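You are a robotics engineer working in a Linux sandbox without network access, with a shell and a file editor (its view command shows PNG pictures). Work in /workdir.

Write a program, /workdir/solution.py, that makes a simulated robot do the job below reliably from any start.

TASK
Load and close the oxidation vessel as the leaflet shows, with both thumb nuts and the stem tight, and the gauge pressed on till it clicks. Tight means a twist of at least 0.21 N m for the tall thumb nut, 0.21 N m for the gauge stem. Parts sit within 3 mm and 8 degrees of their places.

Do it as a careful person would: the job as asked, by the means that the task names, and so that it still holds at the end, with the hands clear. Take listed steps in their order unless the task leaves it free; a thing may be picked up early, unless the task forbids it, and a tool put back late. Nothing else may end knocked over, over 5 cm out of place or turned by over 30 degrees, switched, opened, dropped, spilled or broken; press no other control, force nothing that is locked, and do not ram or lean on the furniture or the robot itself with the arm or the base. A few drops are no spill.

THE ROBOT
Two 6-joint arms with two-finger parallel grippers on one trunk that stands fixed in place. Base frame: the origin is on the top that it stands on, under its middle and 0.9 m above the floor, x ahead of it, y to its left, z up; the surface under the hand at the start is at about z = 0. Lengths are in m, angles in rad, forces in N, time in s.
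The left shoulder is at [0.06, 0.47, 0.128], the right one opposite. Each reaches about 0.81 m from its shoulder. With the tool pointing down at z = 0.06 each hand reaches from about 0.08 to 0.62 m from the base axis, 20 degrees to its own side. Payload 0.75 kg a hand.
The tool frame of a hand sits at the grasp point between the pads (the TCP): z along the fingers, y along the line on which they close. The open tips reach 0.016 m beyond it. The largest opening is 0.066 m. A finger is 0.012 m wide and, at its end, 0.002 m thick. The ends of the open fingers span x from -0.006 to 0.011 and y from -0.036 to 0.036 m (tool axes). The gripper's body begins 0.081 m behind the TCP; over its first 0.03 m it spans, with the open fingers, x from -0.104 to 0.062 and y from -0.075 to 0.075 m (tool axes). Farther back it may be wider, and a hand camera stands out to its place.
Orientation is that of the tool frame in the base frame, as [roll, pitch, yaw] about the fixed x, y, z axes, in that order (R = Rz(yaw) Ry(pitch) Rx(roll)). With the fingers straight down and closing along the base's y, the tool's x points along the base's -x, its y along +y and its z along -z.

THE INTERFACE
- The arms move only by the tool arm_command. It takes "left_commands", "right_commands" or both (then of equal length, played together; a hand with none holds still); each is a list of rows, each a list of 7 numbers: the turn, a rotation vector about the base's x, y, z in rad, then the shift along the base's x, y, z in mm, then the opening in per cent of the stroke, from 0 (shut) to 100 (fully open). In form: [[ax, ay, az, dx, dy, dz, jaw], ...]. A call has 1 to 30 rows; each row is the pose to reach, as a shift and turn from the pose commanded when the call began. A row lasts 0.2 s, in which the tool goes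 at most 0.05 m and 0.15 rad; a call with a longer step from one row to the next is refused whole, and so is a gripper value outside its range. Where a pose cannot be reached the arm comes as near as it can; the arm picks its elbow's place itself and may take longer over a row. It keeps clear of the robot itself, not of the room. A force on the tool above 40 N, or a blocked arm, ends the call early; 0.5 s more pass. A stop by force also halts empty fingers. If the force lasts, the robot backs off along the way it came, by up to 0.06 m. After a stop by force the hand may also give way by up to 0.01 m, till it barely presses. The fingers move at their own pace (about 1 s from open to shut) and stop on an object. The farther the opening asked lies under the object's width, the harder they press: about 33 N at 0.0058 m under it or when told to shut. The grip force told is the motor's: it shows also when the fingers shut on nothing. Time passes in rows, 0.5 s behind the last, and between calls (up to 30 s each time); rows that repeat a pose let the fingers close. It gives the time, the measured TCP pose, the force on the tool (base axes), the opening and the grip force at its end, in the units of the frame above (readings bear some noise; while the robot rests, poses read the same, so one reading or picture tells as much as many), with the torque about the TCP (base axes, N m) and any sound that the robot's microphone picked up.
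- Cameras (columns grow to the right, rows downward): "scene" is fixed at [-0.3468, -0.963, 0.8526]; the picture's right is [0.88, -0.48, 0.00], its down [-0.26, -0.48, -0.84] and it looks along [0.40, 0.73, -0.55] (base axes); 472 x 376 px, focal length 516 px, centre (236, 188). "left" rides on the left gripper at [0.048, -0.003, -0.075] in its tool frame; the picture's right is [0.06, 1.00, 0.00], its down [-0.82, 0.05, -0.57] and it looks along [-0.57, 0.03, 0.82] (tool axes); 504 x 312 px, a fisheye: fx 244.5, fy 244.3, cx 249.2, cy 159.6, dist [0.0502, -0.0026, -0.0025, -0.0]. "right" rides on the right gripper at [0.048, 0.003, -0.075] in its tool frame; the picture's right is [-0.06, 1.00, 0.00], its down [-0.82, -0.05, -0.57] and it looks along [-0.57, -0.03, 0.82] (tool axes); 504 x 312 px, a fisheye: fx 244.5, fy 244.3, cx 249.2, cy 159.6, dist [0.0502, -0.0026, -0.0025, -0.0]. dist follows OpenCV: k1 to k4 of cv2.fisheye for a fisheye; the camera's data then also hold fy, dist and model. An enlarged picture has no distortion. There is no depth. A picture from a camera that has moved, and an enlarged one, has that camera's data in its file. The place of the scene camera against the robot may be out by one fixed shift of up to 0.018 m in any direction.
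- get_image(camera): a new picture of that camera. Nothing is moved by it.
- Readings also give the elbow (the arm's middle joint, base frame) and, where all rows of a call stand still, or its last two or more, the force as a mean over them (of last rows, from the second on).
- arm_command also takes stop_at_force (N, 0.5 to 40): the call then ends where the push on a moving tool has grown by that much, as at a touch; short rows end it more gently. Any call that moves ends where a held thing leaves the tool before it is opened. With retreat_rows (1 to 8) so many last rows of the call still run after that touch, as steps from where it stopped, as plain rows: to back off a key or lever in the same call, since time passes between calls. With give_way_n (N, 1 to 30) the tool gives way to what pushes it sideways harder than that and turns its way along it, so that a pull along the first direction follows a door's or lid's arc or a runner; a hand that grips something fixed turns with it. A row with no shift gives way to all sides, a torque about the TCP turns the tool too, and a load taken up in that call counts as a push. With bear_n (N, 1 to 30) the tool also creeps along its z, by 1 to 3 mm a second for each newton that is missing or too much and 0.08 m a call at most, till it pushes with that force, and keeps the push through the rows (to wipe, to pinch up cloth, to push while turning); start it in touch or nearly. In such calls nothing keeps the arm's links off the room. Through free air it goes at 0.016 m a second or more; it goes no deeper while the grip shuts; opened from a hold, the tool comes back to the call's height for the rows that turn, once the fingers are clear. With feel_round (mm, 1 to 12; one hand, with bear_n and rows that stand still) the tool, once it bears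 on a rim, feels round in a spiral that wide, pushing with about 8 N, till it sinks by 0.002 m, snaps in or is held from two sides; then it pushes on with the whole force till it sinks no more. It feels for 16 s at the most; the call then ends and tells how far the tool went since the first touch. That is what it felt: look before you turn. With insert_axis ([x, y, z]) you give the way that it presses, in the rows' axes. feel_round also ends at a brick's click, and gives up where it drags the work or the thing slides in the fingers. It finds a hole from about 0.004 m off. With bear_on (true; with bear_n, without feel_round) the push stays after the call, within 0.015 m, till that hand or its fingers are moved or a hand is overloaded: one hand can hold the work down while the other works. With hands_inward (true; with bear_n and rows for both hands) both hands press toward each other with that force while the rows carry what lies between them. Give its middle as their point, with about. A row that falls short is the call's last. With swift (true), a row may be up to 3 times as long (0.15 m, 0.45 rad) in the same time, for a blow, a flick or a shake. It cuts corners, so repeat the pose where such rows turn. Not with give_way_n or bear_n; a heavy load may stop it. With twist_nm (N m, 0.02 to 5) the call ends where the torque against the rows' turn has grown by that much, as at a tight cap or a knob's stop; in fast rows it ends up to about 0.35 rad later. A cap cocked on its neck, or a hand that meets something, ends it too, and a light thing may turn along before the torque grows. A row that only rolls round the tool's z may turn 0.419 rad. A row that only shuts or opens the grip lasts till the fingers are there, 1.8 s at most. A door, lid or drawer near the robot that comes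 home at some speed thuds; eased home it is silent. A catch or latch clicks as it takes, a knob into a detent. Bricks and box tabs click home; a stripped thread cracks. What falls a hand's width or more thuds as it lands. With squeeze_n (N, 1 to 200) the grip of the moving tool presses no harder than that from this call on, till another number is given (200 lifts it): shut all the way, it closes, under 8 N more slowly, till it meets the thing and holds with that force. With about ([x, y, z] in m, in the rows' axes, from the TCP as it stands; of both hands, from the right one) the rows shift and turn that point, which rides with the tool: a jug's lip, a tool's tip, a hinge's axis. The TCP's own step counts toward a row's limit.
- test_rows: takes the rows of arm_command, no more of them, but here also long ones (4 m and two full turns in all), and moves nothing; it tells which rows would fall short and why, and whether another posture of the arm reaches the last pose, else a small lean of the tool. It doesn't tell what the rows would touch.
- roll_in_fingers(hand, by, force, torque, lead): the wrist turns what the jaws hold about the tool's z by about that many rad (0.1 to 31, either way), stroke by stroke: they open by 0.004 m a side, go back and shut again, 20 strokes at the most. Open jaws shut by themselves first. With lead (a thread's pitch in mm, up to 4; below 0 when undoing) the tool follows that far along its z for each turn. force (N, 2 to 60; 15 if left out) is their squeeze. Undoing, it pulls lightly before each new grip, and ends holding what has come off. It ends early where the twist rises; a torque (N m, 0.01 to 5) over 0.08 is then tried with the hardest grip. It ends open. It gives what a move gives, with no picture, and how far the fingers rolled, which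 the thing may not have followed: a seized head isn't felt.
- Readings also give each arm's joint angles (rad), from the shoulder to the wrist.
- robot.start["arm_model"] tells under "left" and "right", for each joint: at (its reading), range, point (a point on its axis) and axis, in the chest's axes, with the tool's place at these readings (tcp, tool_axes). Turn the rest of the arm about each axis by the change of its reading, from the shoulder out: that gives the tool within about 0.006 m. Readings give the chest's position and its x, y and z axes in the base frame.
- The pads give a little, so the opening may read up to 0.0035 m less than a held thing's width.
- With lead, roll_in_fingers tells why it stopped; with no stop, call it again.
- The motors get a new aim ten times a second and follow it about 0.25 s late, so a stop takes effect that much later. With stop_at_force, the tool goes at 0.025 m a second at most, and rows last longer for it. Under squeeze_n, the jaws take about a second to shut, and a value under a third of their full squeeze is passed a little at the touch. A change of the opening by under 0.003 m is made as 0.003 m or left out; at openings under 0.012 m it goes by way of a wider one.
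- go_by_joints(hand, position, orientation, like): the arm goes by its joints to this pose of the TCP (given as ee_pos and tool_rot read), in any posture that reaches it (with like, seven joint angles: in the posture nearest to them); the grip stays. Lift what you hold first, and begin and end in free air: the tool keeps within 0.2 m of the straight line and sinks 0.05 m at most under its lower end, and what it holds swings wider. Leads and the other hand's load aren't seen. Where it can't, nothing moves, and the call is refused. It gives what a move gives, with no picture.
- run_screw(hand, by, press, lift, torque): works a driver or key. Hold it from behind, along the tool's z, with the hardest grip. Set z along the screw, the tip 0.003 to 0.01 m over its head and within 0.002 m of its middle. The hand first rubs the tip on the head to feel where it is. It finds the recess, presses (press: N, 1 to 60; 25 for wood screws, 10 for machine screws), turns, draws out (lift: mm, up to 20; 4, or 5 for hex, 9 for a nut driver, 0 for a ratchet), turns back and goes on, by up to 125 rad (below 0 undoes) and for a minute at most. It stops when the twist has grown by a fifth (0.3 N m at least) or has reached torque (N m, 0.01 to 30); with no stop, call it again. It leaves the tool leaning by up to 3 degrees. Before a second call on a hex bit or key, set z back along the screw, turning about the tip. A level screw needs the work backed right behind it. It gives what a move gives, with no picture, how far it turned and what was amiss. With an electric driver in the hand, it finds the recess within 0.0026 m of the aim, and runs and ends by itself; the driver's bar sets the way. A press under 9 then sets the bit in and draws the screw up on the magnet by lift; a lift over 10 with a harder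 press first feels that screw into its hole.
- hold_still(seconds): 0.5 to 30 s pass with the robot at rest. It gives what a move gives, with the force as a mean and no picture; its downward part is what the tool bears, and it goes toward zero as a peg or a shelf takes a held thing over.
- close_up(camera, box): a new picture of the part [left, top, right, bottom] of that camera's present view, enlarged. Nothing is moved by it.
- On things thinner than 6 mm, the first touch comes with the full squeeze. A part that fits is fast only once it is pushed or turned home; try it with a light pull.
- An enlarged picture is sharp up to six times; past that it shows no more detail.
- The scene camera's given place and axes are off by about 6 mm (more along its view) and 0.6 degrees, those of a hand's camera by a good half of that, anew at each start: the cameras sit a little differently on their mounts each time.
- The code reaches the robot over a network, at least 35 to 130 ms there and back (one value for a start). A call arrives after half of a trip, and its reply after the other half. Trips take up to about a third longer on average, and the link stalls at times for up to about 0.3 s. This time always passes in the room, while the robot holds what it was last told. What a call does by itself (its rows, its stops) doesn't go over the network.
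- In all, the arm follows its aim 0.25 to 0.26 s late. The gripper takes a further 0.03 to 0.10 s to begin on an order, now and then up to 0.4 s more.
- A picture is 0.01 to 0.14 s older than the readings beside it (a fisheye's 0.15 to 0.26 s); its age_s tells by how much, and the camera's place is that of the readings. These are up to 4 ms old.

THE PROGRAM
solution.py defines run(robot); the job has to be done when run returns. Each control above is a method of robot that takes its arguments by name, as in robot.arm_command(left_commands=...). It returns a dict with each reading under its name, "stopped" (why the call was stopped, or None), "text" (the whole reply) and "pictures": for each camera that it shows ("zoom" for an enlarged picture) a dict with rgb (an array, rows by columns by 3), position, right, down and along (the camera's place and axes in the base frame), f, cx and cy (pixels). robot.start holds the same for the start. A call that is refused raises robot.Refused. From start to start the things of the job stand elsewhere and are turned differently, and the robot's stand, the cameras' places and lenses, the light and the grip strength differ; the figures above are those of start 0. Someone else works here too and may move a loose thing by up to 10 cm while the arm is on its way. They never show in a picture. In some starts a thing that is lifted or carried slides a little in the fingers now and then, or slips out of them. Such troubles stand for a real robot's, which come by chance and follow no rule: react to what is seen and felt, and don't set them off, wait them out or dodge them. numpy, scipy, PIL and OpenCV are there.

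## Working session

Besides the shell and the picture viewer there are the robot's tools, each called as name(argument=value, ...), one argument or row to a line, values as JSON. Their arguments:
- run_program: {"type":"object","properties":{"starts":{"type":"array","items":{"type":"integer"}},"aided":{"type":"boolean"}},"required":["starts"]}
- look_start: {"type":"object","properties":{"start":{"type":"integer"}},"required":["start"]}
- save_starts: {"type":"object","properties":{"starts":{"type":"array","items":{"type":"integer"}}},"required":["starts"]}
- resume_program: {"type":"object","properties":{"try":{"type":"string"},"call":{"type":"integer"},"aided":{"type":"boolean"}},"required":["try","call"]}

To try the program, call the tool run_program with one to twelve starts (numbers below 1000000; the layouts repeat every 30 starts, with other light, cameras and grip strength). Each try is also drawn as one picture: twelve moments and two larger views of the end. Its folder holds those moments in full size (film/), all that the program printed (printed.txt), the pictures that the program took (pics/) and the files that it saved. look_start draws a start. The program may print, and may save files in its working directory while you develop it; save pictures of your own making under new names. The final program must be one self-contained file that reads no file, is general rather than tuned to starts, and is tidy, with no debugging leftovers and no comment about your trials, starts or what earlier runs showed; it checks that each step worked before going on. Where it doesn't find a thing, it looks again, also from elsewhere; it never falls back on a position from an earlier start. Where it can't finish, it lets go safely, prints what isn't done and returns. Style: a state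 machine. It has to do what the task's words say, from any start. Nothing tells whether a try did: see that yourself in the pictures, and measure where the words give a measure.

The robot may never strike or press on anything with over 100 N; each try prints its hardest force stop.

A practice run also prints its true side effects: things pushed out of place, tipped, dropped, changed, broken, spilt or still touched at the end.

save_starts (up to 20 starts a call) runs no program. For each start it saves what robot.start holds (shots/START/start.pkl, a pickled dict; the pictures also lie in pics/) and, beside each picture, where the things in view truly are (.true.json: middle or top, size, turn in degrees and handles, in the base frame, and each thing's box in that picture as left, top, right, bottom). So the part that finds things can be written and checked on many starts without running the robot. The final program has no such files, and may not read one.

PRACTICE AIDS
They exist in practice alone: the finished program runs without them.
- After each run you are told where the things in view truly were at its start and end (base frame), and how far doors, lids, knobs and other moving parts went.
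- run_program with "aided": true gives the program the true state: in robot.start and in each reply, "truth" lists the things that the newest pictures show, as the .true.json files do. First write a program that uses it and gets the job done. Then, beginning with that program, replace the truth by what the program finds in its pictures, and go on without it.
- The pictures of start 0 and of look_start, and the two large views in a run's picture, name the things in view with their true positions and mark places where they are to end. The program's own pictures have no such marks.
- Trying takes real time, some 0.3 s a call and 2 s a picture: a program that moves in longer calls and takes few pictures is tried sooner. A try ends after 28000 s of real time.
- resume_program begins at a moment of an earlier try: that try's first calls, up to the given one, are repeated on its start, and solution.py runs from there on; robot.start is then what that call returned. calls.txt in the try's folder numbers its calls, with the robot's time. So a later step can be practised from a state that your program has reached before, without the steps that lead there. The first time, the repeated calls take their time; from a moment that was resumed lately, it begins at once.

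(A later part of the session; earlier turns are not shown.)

```bash
cd /workdir && sed -n 1460,1945p solution.py
```

```text
            level = Hold(self.kind, hold.grip, self.yaws(self.kind.lying[0], hold.grip, hold.tilt)[0][0], hold.tilt)
            merit = self.liking(arm) * (0.6 - 0.1 * abs(abs(hold.tilt) - pose.lean) - 0.1 * (hold.grip in self.kind.ends))
            for rest in rests:
                enough = (found.score + 0.03) / merit
                put = self.on_table(arm, rest, level) if chain(take, 1, 1) > enough else 0
                if chain(take, put, 1) > enough:
                    found = best([found, Move(merit * chain(take, put, worth(rest)), arm, hold, rest @ level @ hold.inverse())])
        return found

    def finishing(self):
        """The best way to get the fingers to the part on its seat, to tighten or to press it."""
        kind, moves = self.kind, []
        grip = kind.touch or kind.grips[0]
        for arm, tilt in itertools.product(self.scene.arms, TILTS if self.part.name == "gauge" else [0]):
            score, _, _, seat = self.placing(arm, Hold(kind, grip, 0, tilt))
            if score > 0:
                moves.append(Move(score * self.liking(arm) * (1 - 1.1 * abs(tilt)), arm,
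                                  Hold(kind, grip, seat.yaw - self.part.pose.yaw, tilt, firm=True)))
        return best(moves)

    def next_move(self):
        if self.part.seated:
            return self.finishing()
        pose = self.part.pose.up(max(self.scene.floor(self.part.middle[None])[0] - self.part.skin[:, 2].min(), 0))
        move = self.seating(pose)
        if move.score <= 0.3 * (self.part.rests == 0 and not self.kind.flat):
            other = self.righting(pose)
            if other.score < 0.4 and pose.lean > 0.5:
                other = best([other, self.relaying(pose)])
            move = other if 0.6 * other.score > move.score else move
        return move


# --------------------------------------------------------------------- job

SURVEY = {"left": [(0.28, 0.14), (0.08, 0.17), (0.16, 0.38), (0.33, 0.42), (0.5, 0.38), (0.46, 0.15)],
          "right": [(0.48, -0.29), (0.3, -0.3), (0.12, -0.29), (0.08, -0.06), (0.28, -0.04), (0.46, -0.06)]}
STROKE = 2.6
TIGHT = 0.21
TWIST_DOUBT = 0.08
MOST_FAILURES = 9


class Job:
    """The state machine. Each state is a method that returns the next state; any trouble leads to recover."""

    def __init__(self, robot):
        self.refused = robot.Refused
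        self.sounds, self.sweeps = [], 0
        self.arms = [Arm(robot, side, self.sounds) for side in SURVEY]
        self.scene = Scene(self.arms)
        self.arm = self.part = self.move = self.shots = self.base = self.before = None
        self.state = self.survey

    def run(self):
        while self.state:
            try:
                following = self.state()
            except (Trouble, self.refused) as trouble:
                print("%s: %s" % (self.state.__name__, trouble))
                following = {self.recover: self.give_up, self.give_up: self.clear_hands,
                             self.clear_hands: self.report}.get(self.state, self.recover)
            self.before, self.state = self.state, following

    # ---- helpers

    def use(self, arm):
        """Makes this the working arm and takes the other one out of the way."""
        for other in self.arms:
            if other is not arm and self.arm in (None, other):
                self.scene.park(other)
        self.arm = arm

    def look_down(self, point, distances):
        self.use(min(self.arms, key=lambda arm: np.linalg.norm(arm.links.shoulder - point) - 0.12 * (arm is self.arm)))
        self.scene.look_down(self.arm, point, distances)

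    def sweep(self):
        """Pictures of the whole table from above, each time from other places."""
        shots, shift = [], 0.05 * bool(self.sweeps) * turn(2.4 * self.sweeps * UP)[:, 0]
        self.sweeps += 1
        for arm in self.arms:
            self.use(arm)
            for x, y in SURVEY[arm.side]:
                self.scene.look_down(arm, shift + [x, y, 0], (0.42, 0.48, 0.55))
                shots.append((arm, arm.snap(WIDE)))
        return shots

    def holding(self):
        width = self.move.hold.width
        return max(0.6 * width - MM, width - 5.5 * MM) < self.arm.opening < width + 5 * MM

    def need_hold(self):
        if not self.holding():
            raise Trouble("the %s is not in the hand" % self.part.name)

    @property
    def clicked(self):
        """Whether the gauge has been heard to snap on, and not to come off since."""
        heard = " ".join(self.sounds)
        return max(heard.rfind("snap"), heard.rfind("click")) > heard.rfind("pop")

    @property
    def held(self):
        return self.arm.pose @ self.part.in_hand

    @property
    def load(self):
        return self.part.in_hand.at(self.part.shape.skin())

    def look_at_held(self):
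        self.need_hold()
        self.scene.sight_held(self.arm, self.part, self.arm.look(self.arm.pose.at(self.load)))

    def miss(self, height, doubt):
        """Looks how far the held part is from a place so high over its seat."""
        self.need_hold()
        self.base = self.scene.sight_both(self.arm, self.part, doubt)
        return self.part.seat(self.base, height).p - self.held.p

    def let_go(self, pose):
        """Opens the fingers and draws them clear of the part, which stays at that pose."""
        arm, part = self.arm, self.part
        tool = arm.pose
        tall = max((tool.at(TIP) - (tool @ self.move.hold.inverse()).at(part.shape.skin())) @ tool.axis)
        arm.open_to(self.move.hold.loose, squeeze_n=200)
        part.in_hand, part.pose, part.last_seen = None, pose, pose
        arm.back_off(max(tall, 0) + 0.025)
        arm.open_to(0.066)

    def stroke(self, angle, squeeze, step, **options):
        """Turns the part on its thread by up to that angle. At the wrist's end the fingers go back for a new grip."""
        arm, part = self.arm, self.part
        if arm.q[5] > STROKE - 0.1:
            arm.open_to(self.move.hold.width + 0.009)
            arm.spin(-STROKE - arm.q[5])
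            height = part.kind.thread * max(part.turns_left - 0.8, 0) / part.kind.turns
            level = (self.scene.as_seen(part.seat(height=height)) @ self.move.hold).p[2]
            arm.push((level - arm.pose.p[2]) * UP, rest=0)
            arm.open_to(0, squeeze_n=squeeze)
            self.need_hold()
        part.turns_left -= arm.spin(min(angle, STROKE - arm.q[5], 29 * step), step, **options) / (2 * np.pi)
        self.need_hold()

    def verdict(self, found):
        """Whether the part is on its seat and whether it is home there, by its fit against the seat."""
        part, aside, above = self.part, np.linalg.norm(found.pose.p[:2]), found.pose.p[2]
        seated = aside < 4 * MM and above < 4 * MM + part.kind.thread and found.pose.lean < 0.13
        if part.name == "ring":
            return aside < 8 * MM and above < 0.025, seated and found.quality > 0.65 - 0.07 * len(part.failures)
        if part.name == "head":
            return seated and abs(found.pose.yaw) < 0.15, True
        if part.kind.thread:
            return (seated and part.turns_left < part.kind.turns,
                    not part.passes_left and (not part.turns_left or above < 2 * MM))
        return seated, part.name != "gauge" or self.clicked

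    # ---- getting to know the table

    def survey(self):
        self.scene = Scene(self.arms)
        self.shots = self.sweep()
        for arm in self.arms:
            arm.errors = np.zeros(9)
            arm.find_camera([shot for its, shot in self.shots if its is arm])
        self.scene.find_vessel(self.shots)
        return self.calibrate

    def calibrate(self):
        """Each arm looks at the vessel in postures that differ as much as they can."""
        scene = self.scene
        for arm in self.arms[::-1]:
            self.use(arm)
            point = scene.vessel.pose.p * [1, 1, 0] + 0.06 * UP
            poses = [pose for distance in (0.33, 0.39, 0.46) for pose, slant in scene.outlooks(arm, point, distance)
                     if slant < 0.75]
            angles = np.array([arm.joints(pose) for pose in poses]) * [2, 2, 2, 2, 2, 1]
            chosen, seen = [np.linalg.norm(angles - angles.mean(0), axis=1).argmin()], 0
            while len(chosen) < 9:
                chosen.append(np.linalg.norm(angles[:, None] - angles[chosen], axis=2).min(1).argmax())
            for k in chosen[:1] + sorted(chosen[1:6], key=lambda k: angles[k, 5]) + chosen[6:]:
                if seen < 6:
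                    scene.go(arm, poses[k])
                    box = arm.box_round(scene.vessel.skin, 0.03 if seen else 0.055)
                    seen += scene.sight_vessel(arm, arm.snap(box), 1)
            if seen < 3:
                raise Trouble("the %s camera does not find the vessel" % arm.side)
        return self.take_stock

    def take_stock(self):
        scene = self.scene
        scene.leaflet = find_leaflet([arm.view(shot) for arm, shot in self.shots], scene.vessel.pose)
        scene.locate(scene.parts, self.shots)
        self.shots, scene.seen = None, scene.vessel.pose
        return self.choose

    # ---- one part after the other

    def choose(self):
        """Picks the next step of the leaflet. Both nuts are run down first, and then tightened by turns."""
        waiting = [part for part in self.scene.parts if not part.seated][:1]
        loose = [part for part in self.scene.parts[::-1] if part.seated and part.passes_left]
        if loose and not any(part.name == "nut" for part in waiting):
            self.part = max(loose, key=lambda part: (part.passes_left, part.turns_left > 0.8))
        elif waiting:
            self.part = waiting[0]
        else:
            return self.clear_hands
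        if len(self.part.failures) + self.part.rests / 2 > MOST_FAILURES:
            return self.give_up
        return self.plan if self.part.pose else self.find

    def find(self):
        """Looks for a part that is not where it was: near its last place, all over the table, and on its seat."""
        scene, part, shots = self.scene, self.part, []
        for shift in ((0, 0), (0.1, 0.05), (-0.1, -0.05), (0.05, -0.12), (-0.05, 0.12)) if part.last_seen else ():
            point = np.r_[part.last_seen.p[:2] + shift, 0]
            self.look_down(point, (0.36, 0.42, 0.5))
            shots.append((self.arm, self.arm.snap(WIDE)))
            scene.locate([part], shots, fallen=True, surer=0.13)
            if part.pose:
                return self.examine
        scene.locate([part], shots + self.sweep(), fallen=bool(shots or part.failures))
        return self.examine if part.pose else self.revisit

    def examine(self):
        """Takes a closer look at how a part lies."""
        self.look_down(self.part.middle, (0.19, 0.23, 0.28, 0.34, 0.42))
        self.scene.sight(self.arm, self.part, 0.01)
        return self.plan

    def plan(self):
        part = self.part
        move = Planner(self.scene, part, self.arm).next_move()
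        if move.score <= 0:
            part.pose = part.pose if part.seated else None
            raise Trouble("no arm can take the %s to its place" % part.name)
        self.move, self.scene.seen = move, self.scene.vessel.pose
        self.use(move.arm)
        return self.reach

    def reach(self):
        """Brings the open fingers round the part, looking again at each stage."""
        arm, part, hold, scene = self.arm, self.part, self.move.hold, self.scene
        planned = part.pose
        tool = planned @ hold
        near = 0.006 + max((tool.at(TIP) - part.skin) @ tool.axis) + part.kind.drop * part.seated

        def goal(doubt):
            seen = scene.sight(arm, part, doubt)
            if part.name == "head" or seen.lean > 0.5:
                return seen @ hold
            rise = part.kind.wall * tool.R[:, 1] @ seen.axis
            return Pose(seen.at(hold.centre) - tool.R @ hold.local(hold.centre), tool.R).up(rise)

        arm.open_to(hold.opening)
        scene.go(arm, arm.nearest(tool.moved(-(near + 0.035) * tool.axis)), exact=True)
        place = goal(0.01)
        if (np.linalg.norm(place.p - tool.p) > 0.025 or np.linalg.norm(place.R - tool.R) > 0.5
                or part.pose.axis @ planned.axis < 0.87 or part.on_rib(planned) != part.on_rib(part.pose)):
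            return self.plan
        for _ in range(3):
            arm.approach(place.moved(-near * place.axis), 1.1 * MM, 3)
            place = goal(2.5 * MM)
            miss = arm.pose.local(place.p)
            if np.hypot(*miss[:2]) < 1.6 * MM:
                break
        arm.aim = arm.q
        flat = part.kind.flat and not part.seated and not part.on_rib(part.pose)
        for _ in range(3):
            if np.hypot(*miss[:2]) > 5 * MM:
                break
            arm.move(arm.pose.moved((miss[2] - 0.5 * MM) * arm.pose.axis), 0.05, rest=1)
            before, miss = miss, arm.pose.local(goal(1.5 * MM).p)
            if (-(2 if part.kind.flat else 4.5) * MM < miss[2] < (3 if flat else 1.5) * MM
                    or miss[2] > max(0.75 * before[2], 5 * MM)):
                break
        if np.linalg.norm(miss) > 5 * MM:
            raise Trouble("the fingers do not get round the %s" % part.name)
        if flat:
            arm.push(-0.003 * UP)
        return self.lift if not part.seated else self.tighten if part.kind.thread else self.press

    def lift(self):
        arm, part, hold = self.arm, self.part, self.move.hold
        arm.open_to(0, squeeze_n=part.kind.squeeze)
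        if part.kind.flat and arm.opening > hold.width + 2.5 * MM:
            arm.open_to(hold.opening)
            arm.back_off(2 * MM, UP)
            arm.open_to(0)
        self.need_hold()
        part.in_hand = arm.pose.inverse() @ part.pose
        part.in_hand.p[1] += part.kind.wall - part.in_hand.at(hold.centre)[1]
        part.pose = None
        arm.back_off(0.04, UP)
        self.look_at_held()
        part.turns_left = part.kind.turns
        return self.set_down if self.move.rest else self.carry

    def set_down(self):
        """Stands or lays the part on the table, so that it can be taken anew in a better hold."""
        arm, part, rest = self.arm, self.part, self.move.rest
        self.scene.go(arm, rest.up(0.025) @ part.in_hand.inverse(), self.load, speed=0.15, exact=True)
        for _ in range(2):
            self.look_at_held()
            level = swing(self.held.axis, rest.axis)
            goal = arm.nearest(Pose(rest.p + 0.014 * UP, level @ self.held.R) @ part.in_hand.inverse())
            if (np.linalg.norm(turn_vector(level)) < (0.07 if rest.lean > 0.5 else 0.02)
                    or self.scene.clearance(arm, goal, arm.opening) < 0):
                break
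            arm.approach(goal, 4 * MM)
        arm.push((rest.at(part.shape.skin())[:, 2].min() - arm.pose.at(self.load)[:, 2].min() - 0.007) * UP)
        part.rests += 1
        self.let_go(Pose([*self.held.p[:2], rest.p[2]], rest.R))
        return self.choose

    def carry(self):
        arm, part = self.arm, self.part
        seat = Planner(self.scene, part, arm).placing(arm, self.move.hold, part.in_hand).rest
        if seat is None:
            raise Trouble("the %s cannot be seated as it is held" % part.name)
        over = arm.nearest(seat.up(part.kind.hover) @ part.in_hand.inverse())
        self.scene.go(arm, over, self.load, speed=0.15, exact=True)
        self.scene.seen = self.scene.vessel.pose
        return self.align

    def align(self):
        """Brings the part right over its entry, by what the camera sees of both."""
        arm, part = self.arm, self.part
        height = part.kind.entry - part.kind.seat + 0.005
        for k in range(6):
            miss, held = self.miss(height, 1.5 * MM if k else 4.5 * MM), self.held
            seat = part.seat(self.base, height)
            R = swing(held.axis, UP) @ held.R
            if part.name == "head":
                R = turn(UP * wrap(seat.yaw - Pose(R=R).yaw, np.pi)) @ R
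            askew = turn_vector(R @ held.R.T) * [1, 1, 2.5]
            if k == 5 or k and (np.linalg.norm(miss * [1, 1, 0.1]) < (0.5 + 0.1 * k) * MM
                                and np.linalg.norm(askew) < 0.02 + 0.005 * k):
                return self.insert
            arm.approach(Pose(seat.p, R) @ part.in_hand.inverse(), 0.55 * MM if k else 0.9 * MM, 4, part.in_hand.p)

    def insert(self):
        """Lowers the part, first just into its entry and then all the way."""
        arm, part, kind = self.arm, self.part, self.part.kind
        deeper = max(self.move.hold.at(TIP)[2] - part.in_hand.local(TIP)[2], 0)
        entry, lowest = kind.entry - kind.seat, kind.drop + kind.thread + deeper * bool(kind.drop)
        above = self.held.p[2] - part.seat(self.base).p[2]
        arm.aim = arm.q
        for height in [entry - 0.009, lowest] if entry > lowest + 0.016 else [lowest]:
            for _ in range(1 if kind.flat else 2):
                arm.push(-(above - height + (0.004 if height == kind.thread else 0)) * UP)
                before, above = above, -self.miss(0, 2 * MM)[2]
                if above < height + 0.003 or above > before - 0.004:
                    break
            if above > height + (4.5 if not kind.flat else 3 if self.held.lean < 0.1 else 2) * MM:
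                raise Trouble("the %s does not go in" % part.name)
        return self.screw if kind.thread else self.release

    def screw(self):
        """Runs a nut or the stem down its thread with a light grip, till it is nearly home."""
        part = self.part
        part.in_hand, part.pose, part.seated = None, part.seat(), True
        while part.turns_left > 0.15:
            self.stroke(2 * np.pi * (part.turns_left - 0.1), 12, 0.4, twist_nm=0.15)
            if self.arm.reply["stopped"]:
                break
        return self.release

    def tighten(self):
        """Turns on in small steps with the hardest grip, till three of the last few have met a high twist.

        One is enough where the fingers begin to roll off the part.
        """
        arm, part, highs, places = self.arm, self.part, [], []
        arm.open_to(0, squeeze_n=200)
        grip, rolling = arm.opening, False
        while sum(highs[-7:]) < (1 if rolling else 3):
            if part.turns_left < -3:
                part.seated, part.pose, part.turns_left = False, part.seat(height=part.kind.thread), 0
                raise Trouble("the %s does not come tight" % part.name)
            self.stroke(max(0.15, 2 * np.pi * (part.turns_left - 0.15)), 200, 0.08)
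            highs.append(arm.twist > TIGHT + TWIST_DOUBT)
            places = places[-2:] + [arm.pose.p[:2]]
            rolling = arm.opening < grip - 1.5 * MM or np.linalg.norm(places[-1] - places[0]) > 3 * MM
        part.turns_left *= part.turns_left > 0.8
        part.passes_left -= 1
        return self.release

    def press(self):
        """Presses with the finger tips: the seal ring down onto the rim, the gauge till it clicks."""
        arm, part = self.arm, self.part
        for force in part.kind.forces:
            if not (part.name == "gauge" and self.clicked):
                arm.bear(force, 12)
        arm.back_off(0.007, UP)
        arm.open_to(0.066)
        arm.back_off(0.033, UP)
        part.passes_left = 0
        return self.check

    def release(self):
        self.let_go(self.part.seat())
        return self.check

    def check(self):
        """Looks whether the part is on its seat, and whether it is home there. A doubt gets a second look."""
        scene, part = self.scene, self.part
        view = scene.inspect(self.arm, part, 3 * MM)
        found = scene.off_seat(view, part)
        seated, home = self.verdict(found) if found else (False, False)
        if not seated and self.before != self.revisit:
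            return self.revisit
        part.seated, part.pose = seated, found and part.seat() @ found.pose
        if not seated:
            raise Trouble("the %s is not on its seat" % part.name)
        if part.name == "ring":
            low_side = unit(part.pose.axis * [1, 1, 0]) * np.clip(part.pose.lean - 0.3, 0, 0.2) * 0.012
            part.pose = upright(part.seat().p + low_side, np.arctan2(-part.pose.axis[0], part.pose.axis[1]))
            for other in (other for other in scene.parts[::-1] if other.name in ("spring", "cover") and other.seated):
                if scene.off_seat(view, other):
                    break
                other.seated, other.pose = False, None
        else:
            part.pose = part.seat()
        if not home and not part.passes_left:
            part.passes_left = 1
            raise Trouble("the %s is not home" % part.name)
        part.passes_left *= not home
        return self.choose

    def revisit(self):
        """Brings a camera straight over the part's seat."""
        self.look_down(self.part.seat().p, (0.2, 0.25, 0.3))
        self.scene.seen = self.scene.vessel.pose
        return self.check

    # ---- endings

    def recover(self):
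        """Gets the hand out of trouble. A part that keeps failing as it is held is put back and taken anew."""
        arm, part = self.arm, self.part
        if part is None:
            return self.survey if self.sweeps < 3 else self.give_up
        part.failures.append((arm, arm.aimed))
        if len(part.failures) > MOST_FAILURES + 3:
            return self.give_up
        if part.in_hand and self.holding():
            arm.back_off(0.03, UP)
        if part.in_hand and self.holding():
            if len(part.failures) % 3 == 0 or len(part.failures) > MOST_FAILURES:
                self.move = self.move._replace(rest=part.last_seen)
            return self.set_down if self.move.rest else self.carry
        if part.in_hand:
            part.last_seen, part.in_hand = self.held, None
        if self.before in (self.find, self.examine, self.plan, self.check, self.revisit):
            return self.choose
        arm.open_to(self.move.hold.loose, squeeze_n=200)
        if arm.pose.p[2] < 0.25:
            arm.back_off(0.05)
        arm.open_to(0.066)
        over_seat = np.linalg.norm((arm.pose.at(TIP) - part.seat().p)[:2]) < 0.04
        return self.check if over_seat and (part.seated or not part.pose) else self.choose

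    def give_up(self):
        """Lowers what the hand still holds till it rests, and lets go."""
        if self.part and self.part.in_hand and self.holding():
            self.arm.push(-self.arm.pose.at(self.load)[:, 2].min() * UP, stop_at_force=10)
            self.let_go(self.held)
        return self.clear_hands

    def clear_hands(self):
        for arm in self.arms:
            self.scene.park(arm)
        return self.report

    def report(self):
        undone = [part.name for part in self.scene.parts if not part.seated or part.passes_left]
        print("Not done: " + ", ".join(undone) if undone else "The vessel is loaded and closed.")


def run(robot):
    Job(robot).run()
```

```bash
cd /workdir && cp solution.py /tmp/final_044.py && cat dev/tight.py | head -60; python3 dev/tight.py 43 2>&1 | tail -50
```

```text
import re,glob,sys,os,numpy as np
for R in sorted(glob.glob('/workdir/runs/0%s_start*'%sys.argv[1])):
    if not os.path.exists(R+'/log.txt'): continue
    L=open(R+'/log.txt').read()
    for m in re.finditer(r'\[(\d+) \d+\] STATE tighten (\w+) (\w+)\n(.*?)\n[^\n]*STATE',L,re.S):
        if len(sys.argv)>2 and m[2]!=sys.argv[2]: continue
        rows=re.findall(r'stroke (\S+) (\S+) \[(.*?)\] (\S+) \[.*?\] \[(.*?)\]',m[4])
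        if not rows: continue
        P=np.array([r[2].split() for r in rows],float); w=np.linalg.norm(P[:,:2]-P[0,:2],axis=1)
        Y=[[float(v) for v in r[4].split(',') if v] for r in rows]
        n=min(map(len,Y)); y=np.degrees(np.unwrap(np.radians(np.array([v[:n] for v in Y])),axis=0)) if n else np.zeros((len(rows),1))
        y=y[0]-y; y=y[:,abs(y[-1]).argmax()]
        k=max(0,len(rows)-8)
        print(os.path.basename(R)[2:].replace('_start','/'),m[2][0],len(rows),'|',' '.join('%02.0f'%(100*float(r[1])) for r in rows[k:]),'|',' '.join('%.0f'%(v-y[-1]) for v in y[k:]),'| w',' '.join('%.0f'%v for v in w[k:]), '| o %.1f'%(1000*(float(rows[-1][3])-float(rows[0][3]))))
3/117 s 9 | 10 13 13 15 19 36 29 33 | -44 -36 -27 -19 -10 -2 0 0 | w 1 1 2 2 3 4 4 4 | o 0.0
3/117 s 4 | 30 36 26 35 | -3 -1 0 0 | w 0 1 2 3 | o 0.0
3/118 n 12 | 15 18 16 28 28 37 52 57 | -57 -48 -40 -31 -23 -14 -6 0 | w 2 2 2 3 3 4 4 4 | o -0.3
3/118 n 3 | 32 38 42 | -16 -8 0 | w 0 1 1 | o 0.0
3/118 n 3 | 55 50 40 | 0 0 0 | w 0 1 2 | o 0.3
3/118 n 3 | 45 43 46 | -5 0 0 | w 0 1 2 | o -0.3
3/118 s 9 | 07 11 12 12 26 32 34 46 | -42 -34 -25 -16 -8 -3 -3 0 | w 0 1 1 2 2 3 4 4 | o 0.0
3/118 s 4 | 37 32 27 49 | -2 -2 -2 0 | w 0 1 2 3 | o 0.0
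3/119 n 15 | 15 13 18 26 33 19 42 31 | -47 -38 -30 -21 -13 -6 -2 0 | w 2 3 3 3 3 3 3 2 | o 0.0
3/119 n 8 | 08 19 28 22 39 28 46 48 | -56 -48 -40 -31 -23 -14 -7 0 | w 0 0 1 1 1 2 2 2 | o 0.0
3/119 n 3 | 46 30 49 | 0 0 0 | w 0 1 3 | o 0.0
3/119 n 3 | 54 44 36 | -6 0 0 | w 0 1 1 | o 0.0
3/119 s 11 | 08 13 11 12 20 28 31 19 | -42 -34 -25 -17 -9 -4 -1 0 | w 2 3 3 4 4 4 4 5 | o 0.3
3/119 s 7 | 15 38 27 26 40 26 34 | -1 0 0 0 0 0 0 | w 0 1 2 3 4 4 3 | o 0.0
3/120 n 14 | 09 10 14 16 24 31 40 38 | -48 -40 -31 -23 -15 -6 -1 0 | w 2 2 2 3 3 3 3 3 | o 0.0
3/120 n 6 | 15 12 20 31 33 38 | -42 -34 -25 -16 -8 0 | w 0 0 0 0 1 1 | o 0.0
3/120 n 3 | 48 49 30 | -1 0 0 | w 0 1 1 | o 0.0
3/120 n 3 | 40 46 52 | -14 -7 0 | w 0 1 1 | o 0.0
3/120 s 10 | 11 08 09 17 32 28 34 39 | -38 -30 -21 -12 -4 -3 -3 0 | w 1 1 1 1 2 2 2 3 | o 0.0
3/120 s 5 | 21 43 29 34 37 | -1 -1 -1 -1 0 | w 0 1 2 3 3 | o 0.2
3/121 n 50 | 20 20 18 23 25 30 43 35 | -52 -43 -34 -27 -20 -14 -6 0 | w 4 5 5 6 6 6 6 6 | o -0.1
3/121 n 4 | 29 31 32 36 | -25 -17 -9 0 | w 0 1 1 2 | o 0.0
3/121 n 4 | 27 53 42 37 | 0 0 0 0 | w 0 1 2 4 | o 0.0
3/121 n 3 | 38 40 30 | -8 0 0 | w 0 0 1 | o -0.1
3/121 s 14 | 21 27 28 40 27 20 36 22 | -9 -5 -5 -1 -1 -1 0 0 | w 2 3 3 3 3 3 3 4 | o -0.5
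3/121 s 8 | 19 26 32 17 42 23 24 30 | -1 -1 -1 -1 -1 0 0 0 | w 0 1 2 2 3 2 3 3 | o 0.1
3/122 n 14 | 11 16 17 24 29 34 58 48 | -54 -45 -37 -28 -20 -11 -3 0 | w 3 4 4 4 5 5 6 5 | o 0.3
3/122 n 3 | 31 38 41 | -17 -8 0 | w 0 1 1 | o 0.0
3/122 n 3 | 52 38 66 | -1 0 0 | w 0 1 2 | o 0.0
3/122 n 3 | 40 47 55 | -11 -7 0 | w 0 1 2 | o -0.3
3/122 s 9 | 09 08 14 12 15 37 38 41 | -46 -37 -29 -21 -12 -4 -1 0 | w 0 1 1 2 2 2 3 3 | o -0.3
3/122 s 3 | 29 42 36 | -3 -1 0 | w 0 1 3 | o 0.3
3/123 n 10 | 10 14 11 15 22 30 37 50 | -59 -51 -42 -33 -25 -16 -8 0 | w 1 1 2 3 3 4 4 4 | o 0.0
3/123 n 4 | 19 34 33 38 | -26 -18 -9 0 | w 0 1 1 1 | o 0.0
3/123 n 3 | 42 62 47 | -1 -1 0 | w 0 2 4 | o 0.0
3/123 n 3 | 38 43 51 | -13 -6 0 | w 0 0 1 | o 0.0
3/123 s 11 | 07 10 12 23 40 22 48 34 | -34 -25 -17 -9 -2 -2 0 0 | w 1 1 1 2 2 2 2 2 | o 0.0
3/123 s 5 | 24 38 36 19 48 | -1 -1 0 0 0 | w 0 1 2 2 3 | o -0.3
3/124 n 14 | 12 12 14 21 27 32 43 37 | -48 -40 -31 -23 -15 -6 -1 0 | w 2 3 3 3 3 4 4 3 | o -0.2
3/124 n 5 | 20 30 27 33 42 | -33 -25 -17 -8 0 | w 0 0 1 1 1 | o 0.0
3/124 n 3 | 44 50 45 | -1 -1 0 | w 0 2 2 | o 0.2
3/124 n 3 | 44 50 55 | -13 -6 0 | w 0 1 1 | o 0.0
3/124 s 10 | 09 17 12 17 27 21 30 32 | -42 -33 -24 -16 -8 -4 -3 0 | w 1 2 3 3 4 4 4 4 | o 0.0
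3/124 s 5 | 17 45 25 26 43 | 0 0 0 0 0 | w 0 1 3 4 6 | o 0.3
3/143 n 19 | 12 11 17 17 26 30 39 41 | -58 -48 -40 -30 -22 -14 -6 0 | w 6 6 6 7 7 7 7 7 | o 0.0
3/143 n 16 | 28 34 35 27 24 23 27 38 | -58 -49 -41 -32 -23 -15 -7 0 | w 4 4 4 5 5 5 6 5 | o 0.4
3/143 n 3 | 49 31 52 | 2 1 0 | w 0 2 3 | o -0.2
3/143 n 3 | 37 42 30 | -8 -6 0 | w 0 1 2 | o 0.0
3/143 s 11 | 14 11 14 14 20 29 35 09 | -46 -38 -29 -21 -12 -6 0 0 | w 2 3 4 5 5 5 6 5 | o 0.4
3/143 s 4 | 19 44 34 31 | 0 0 1 0 | w 0 1 3 4 | o 0.0
```

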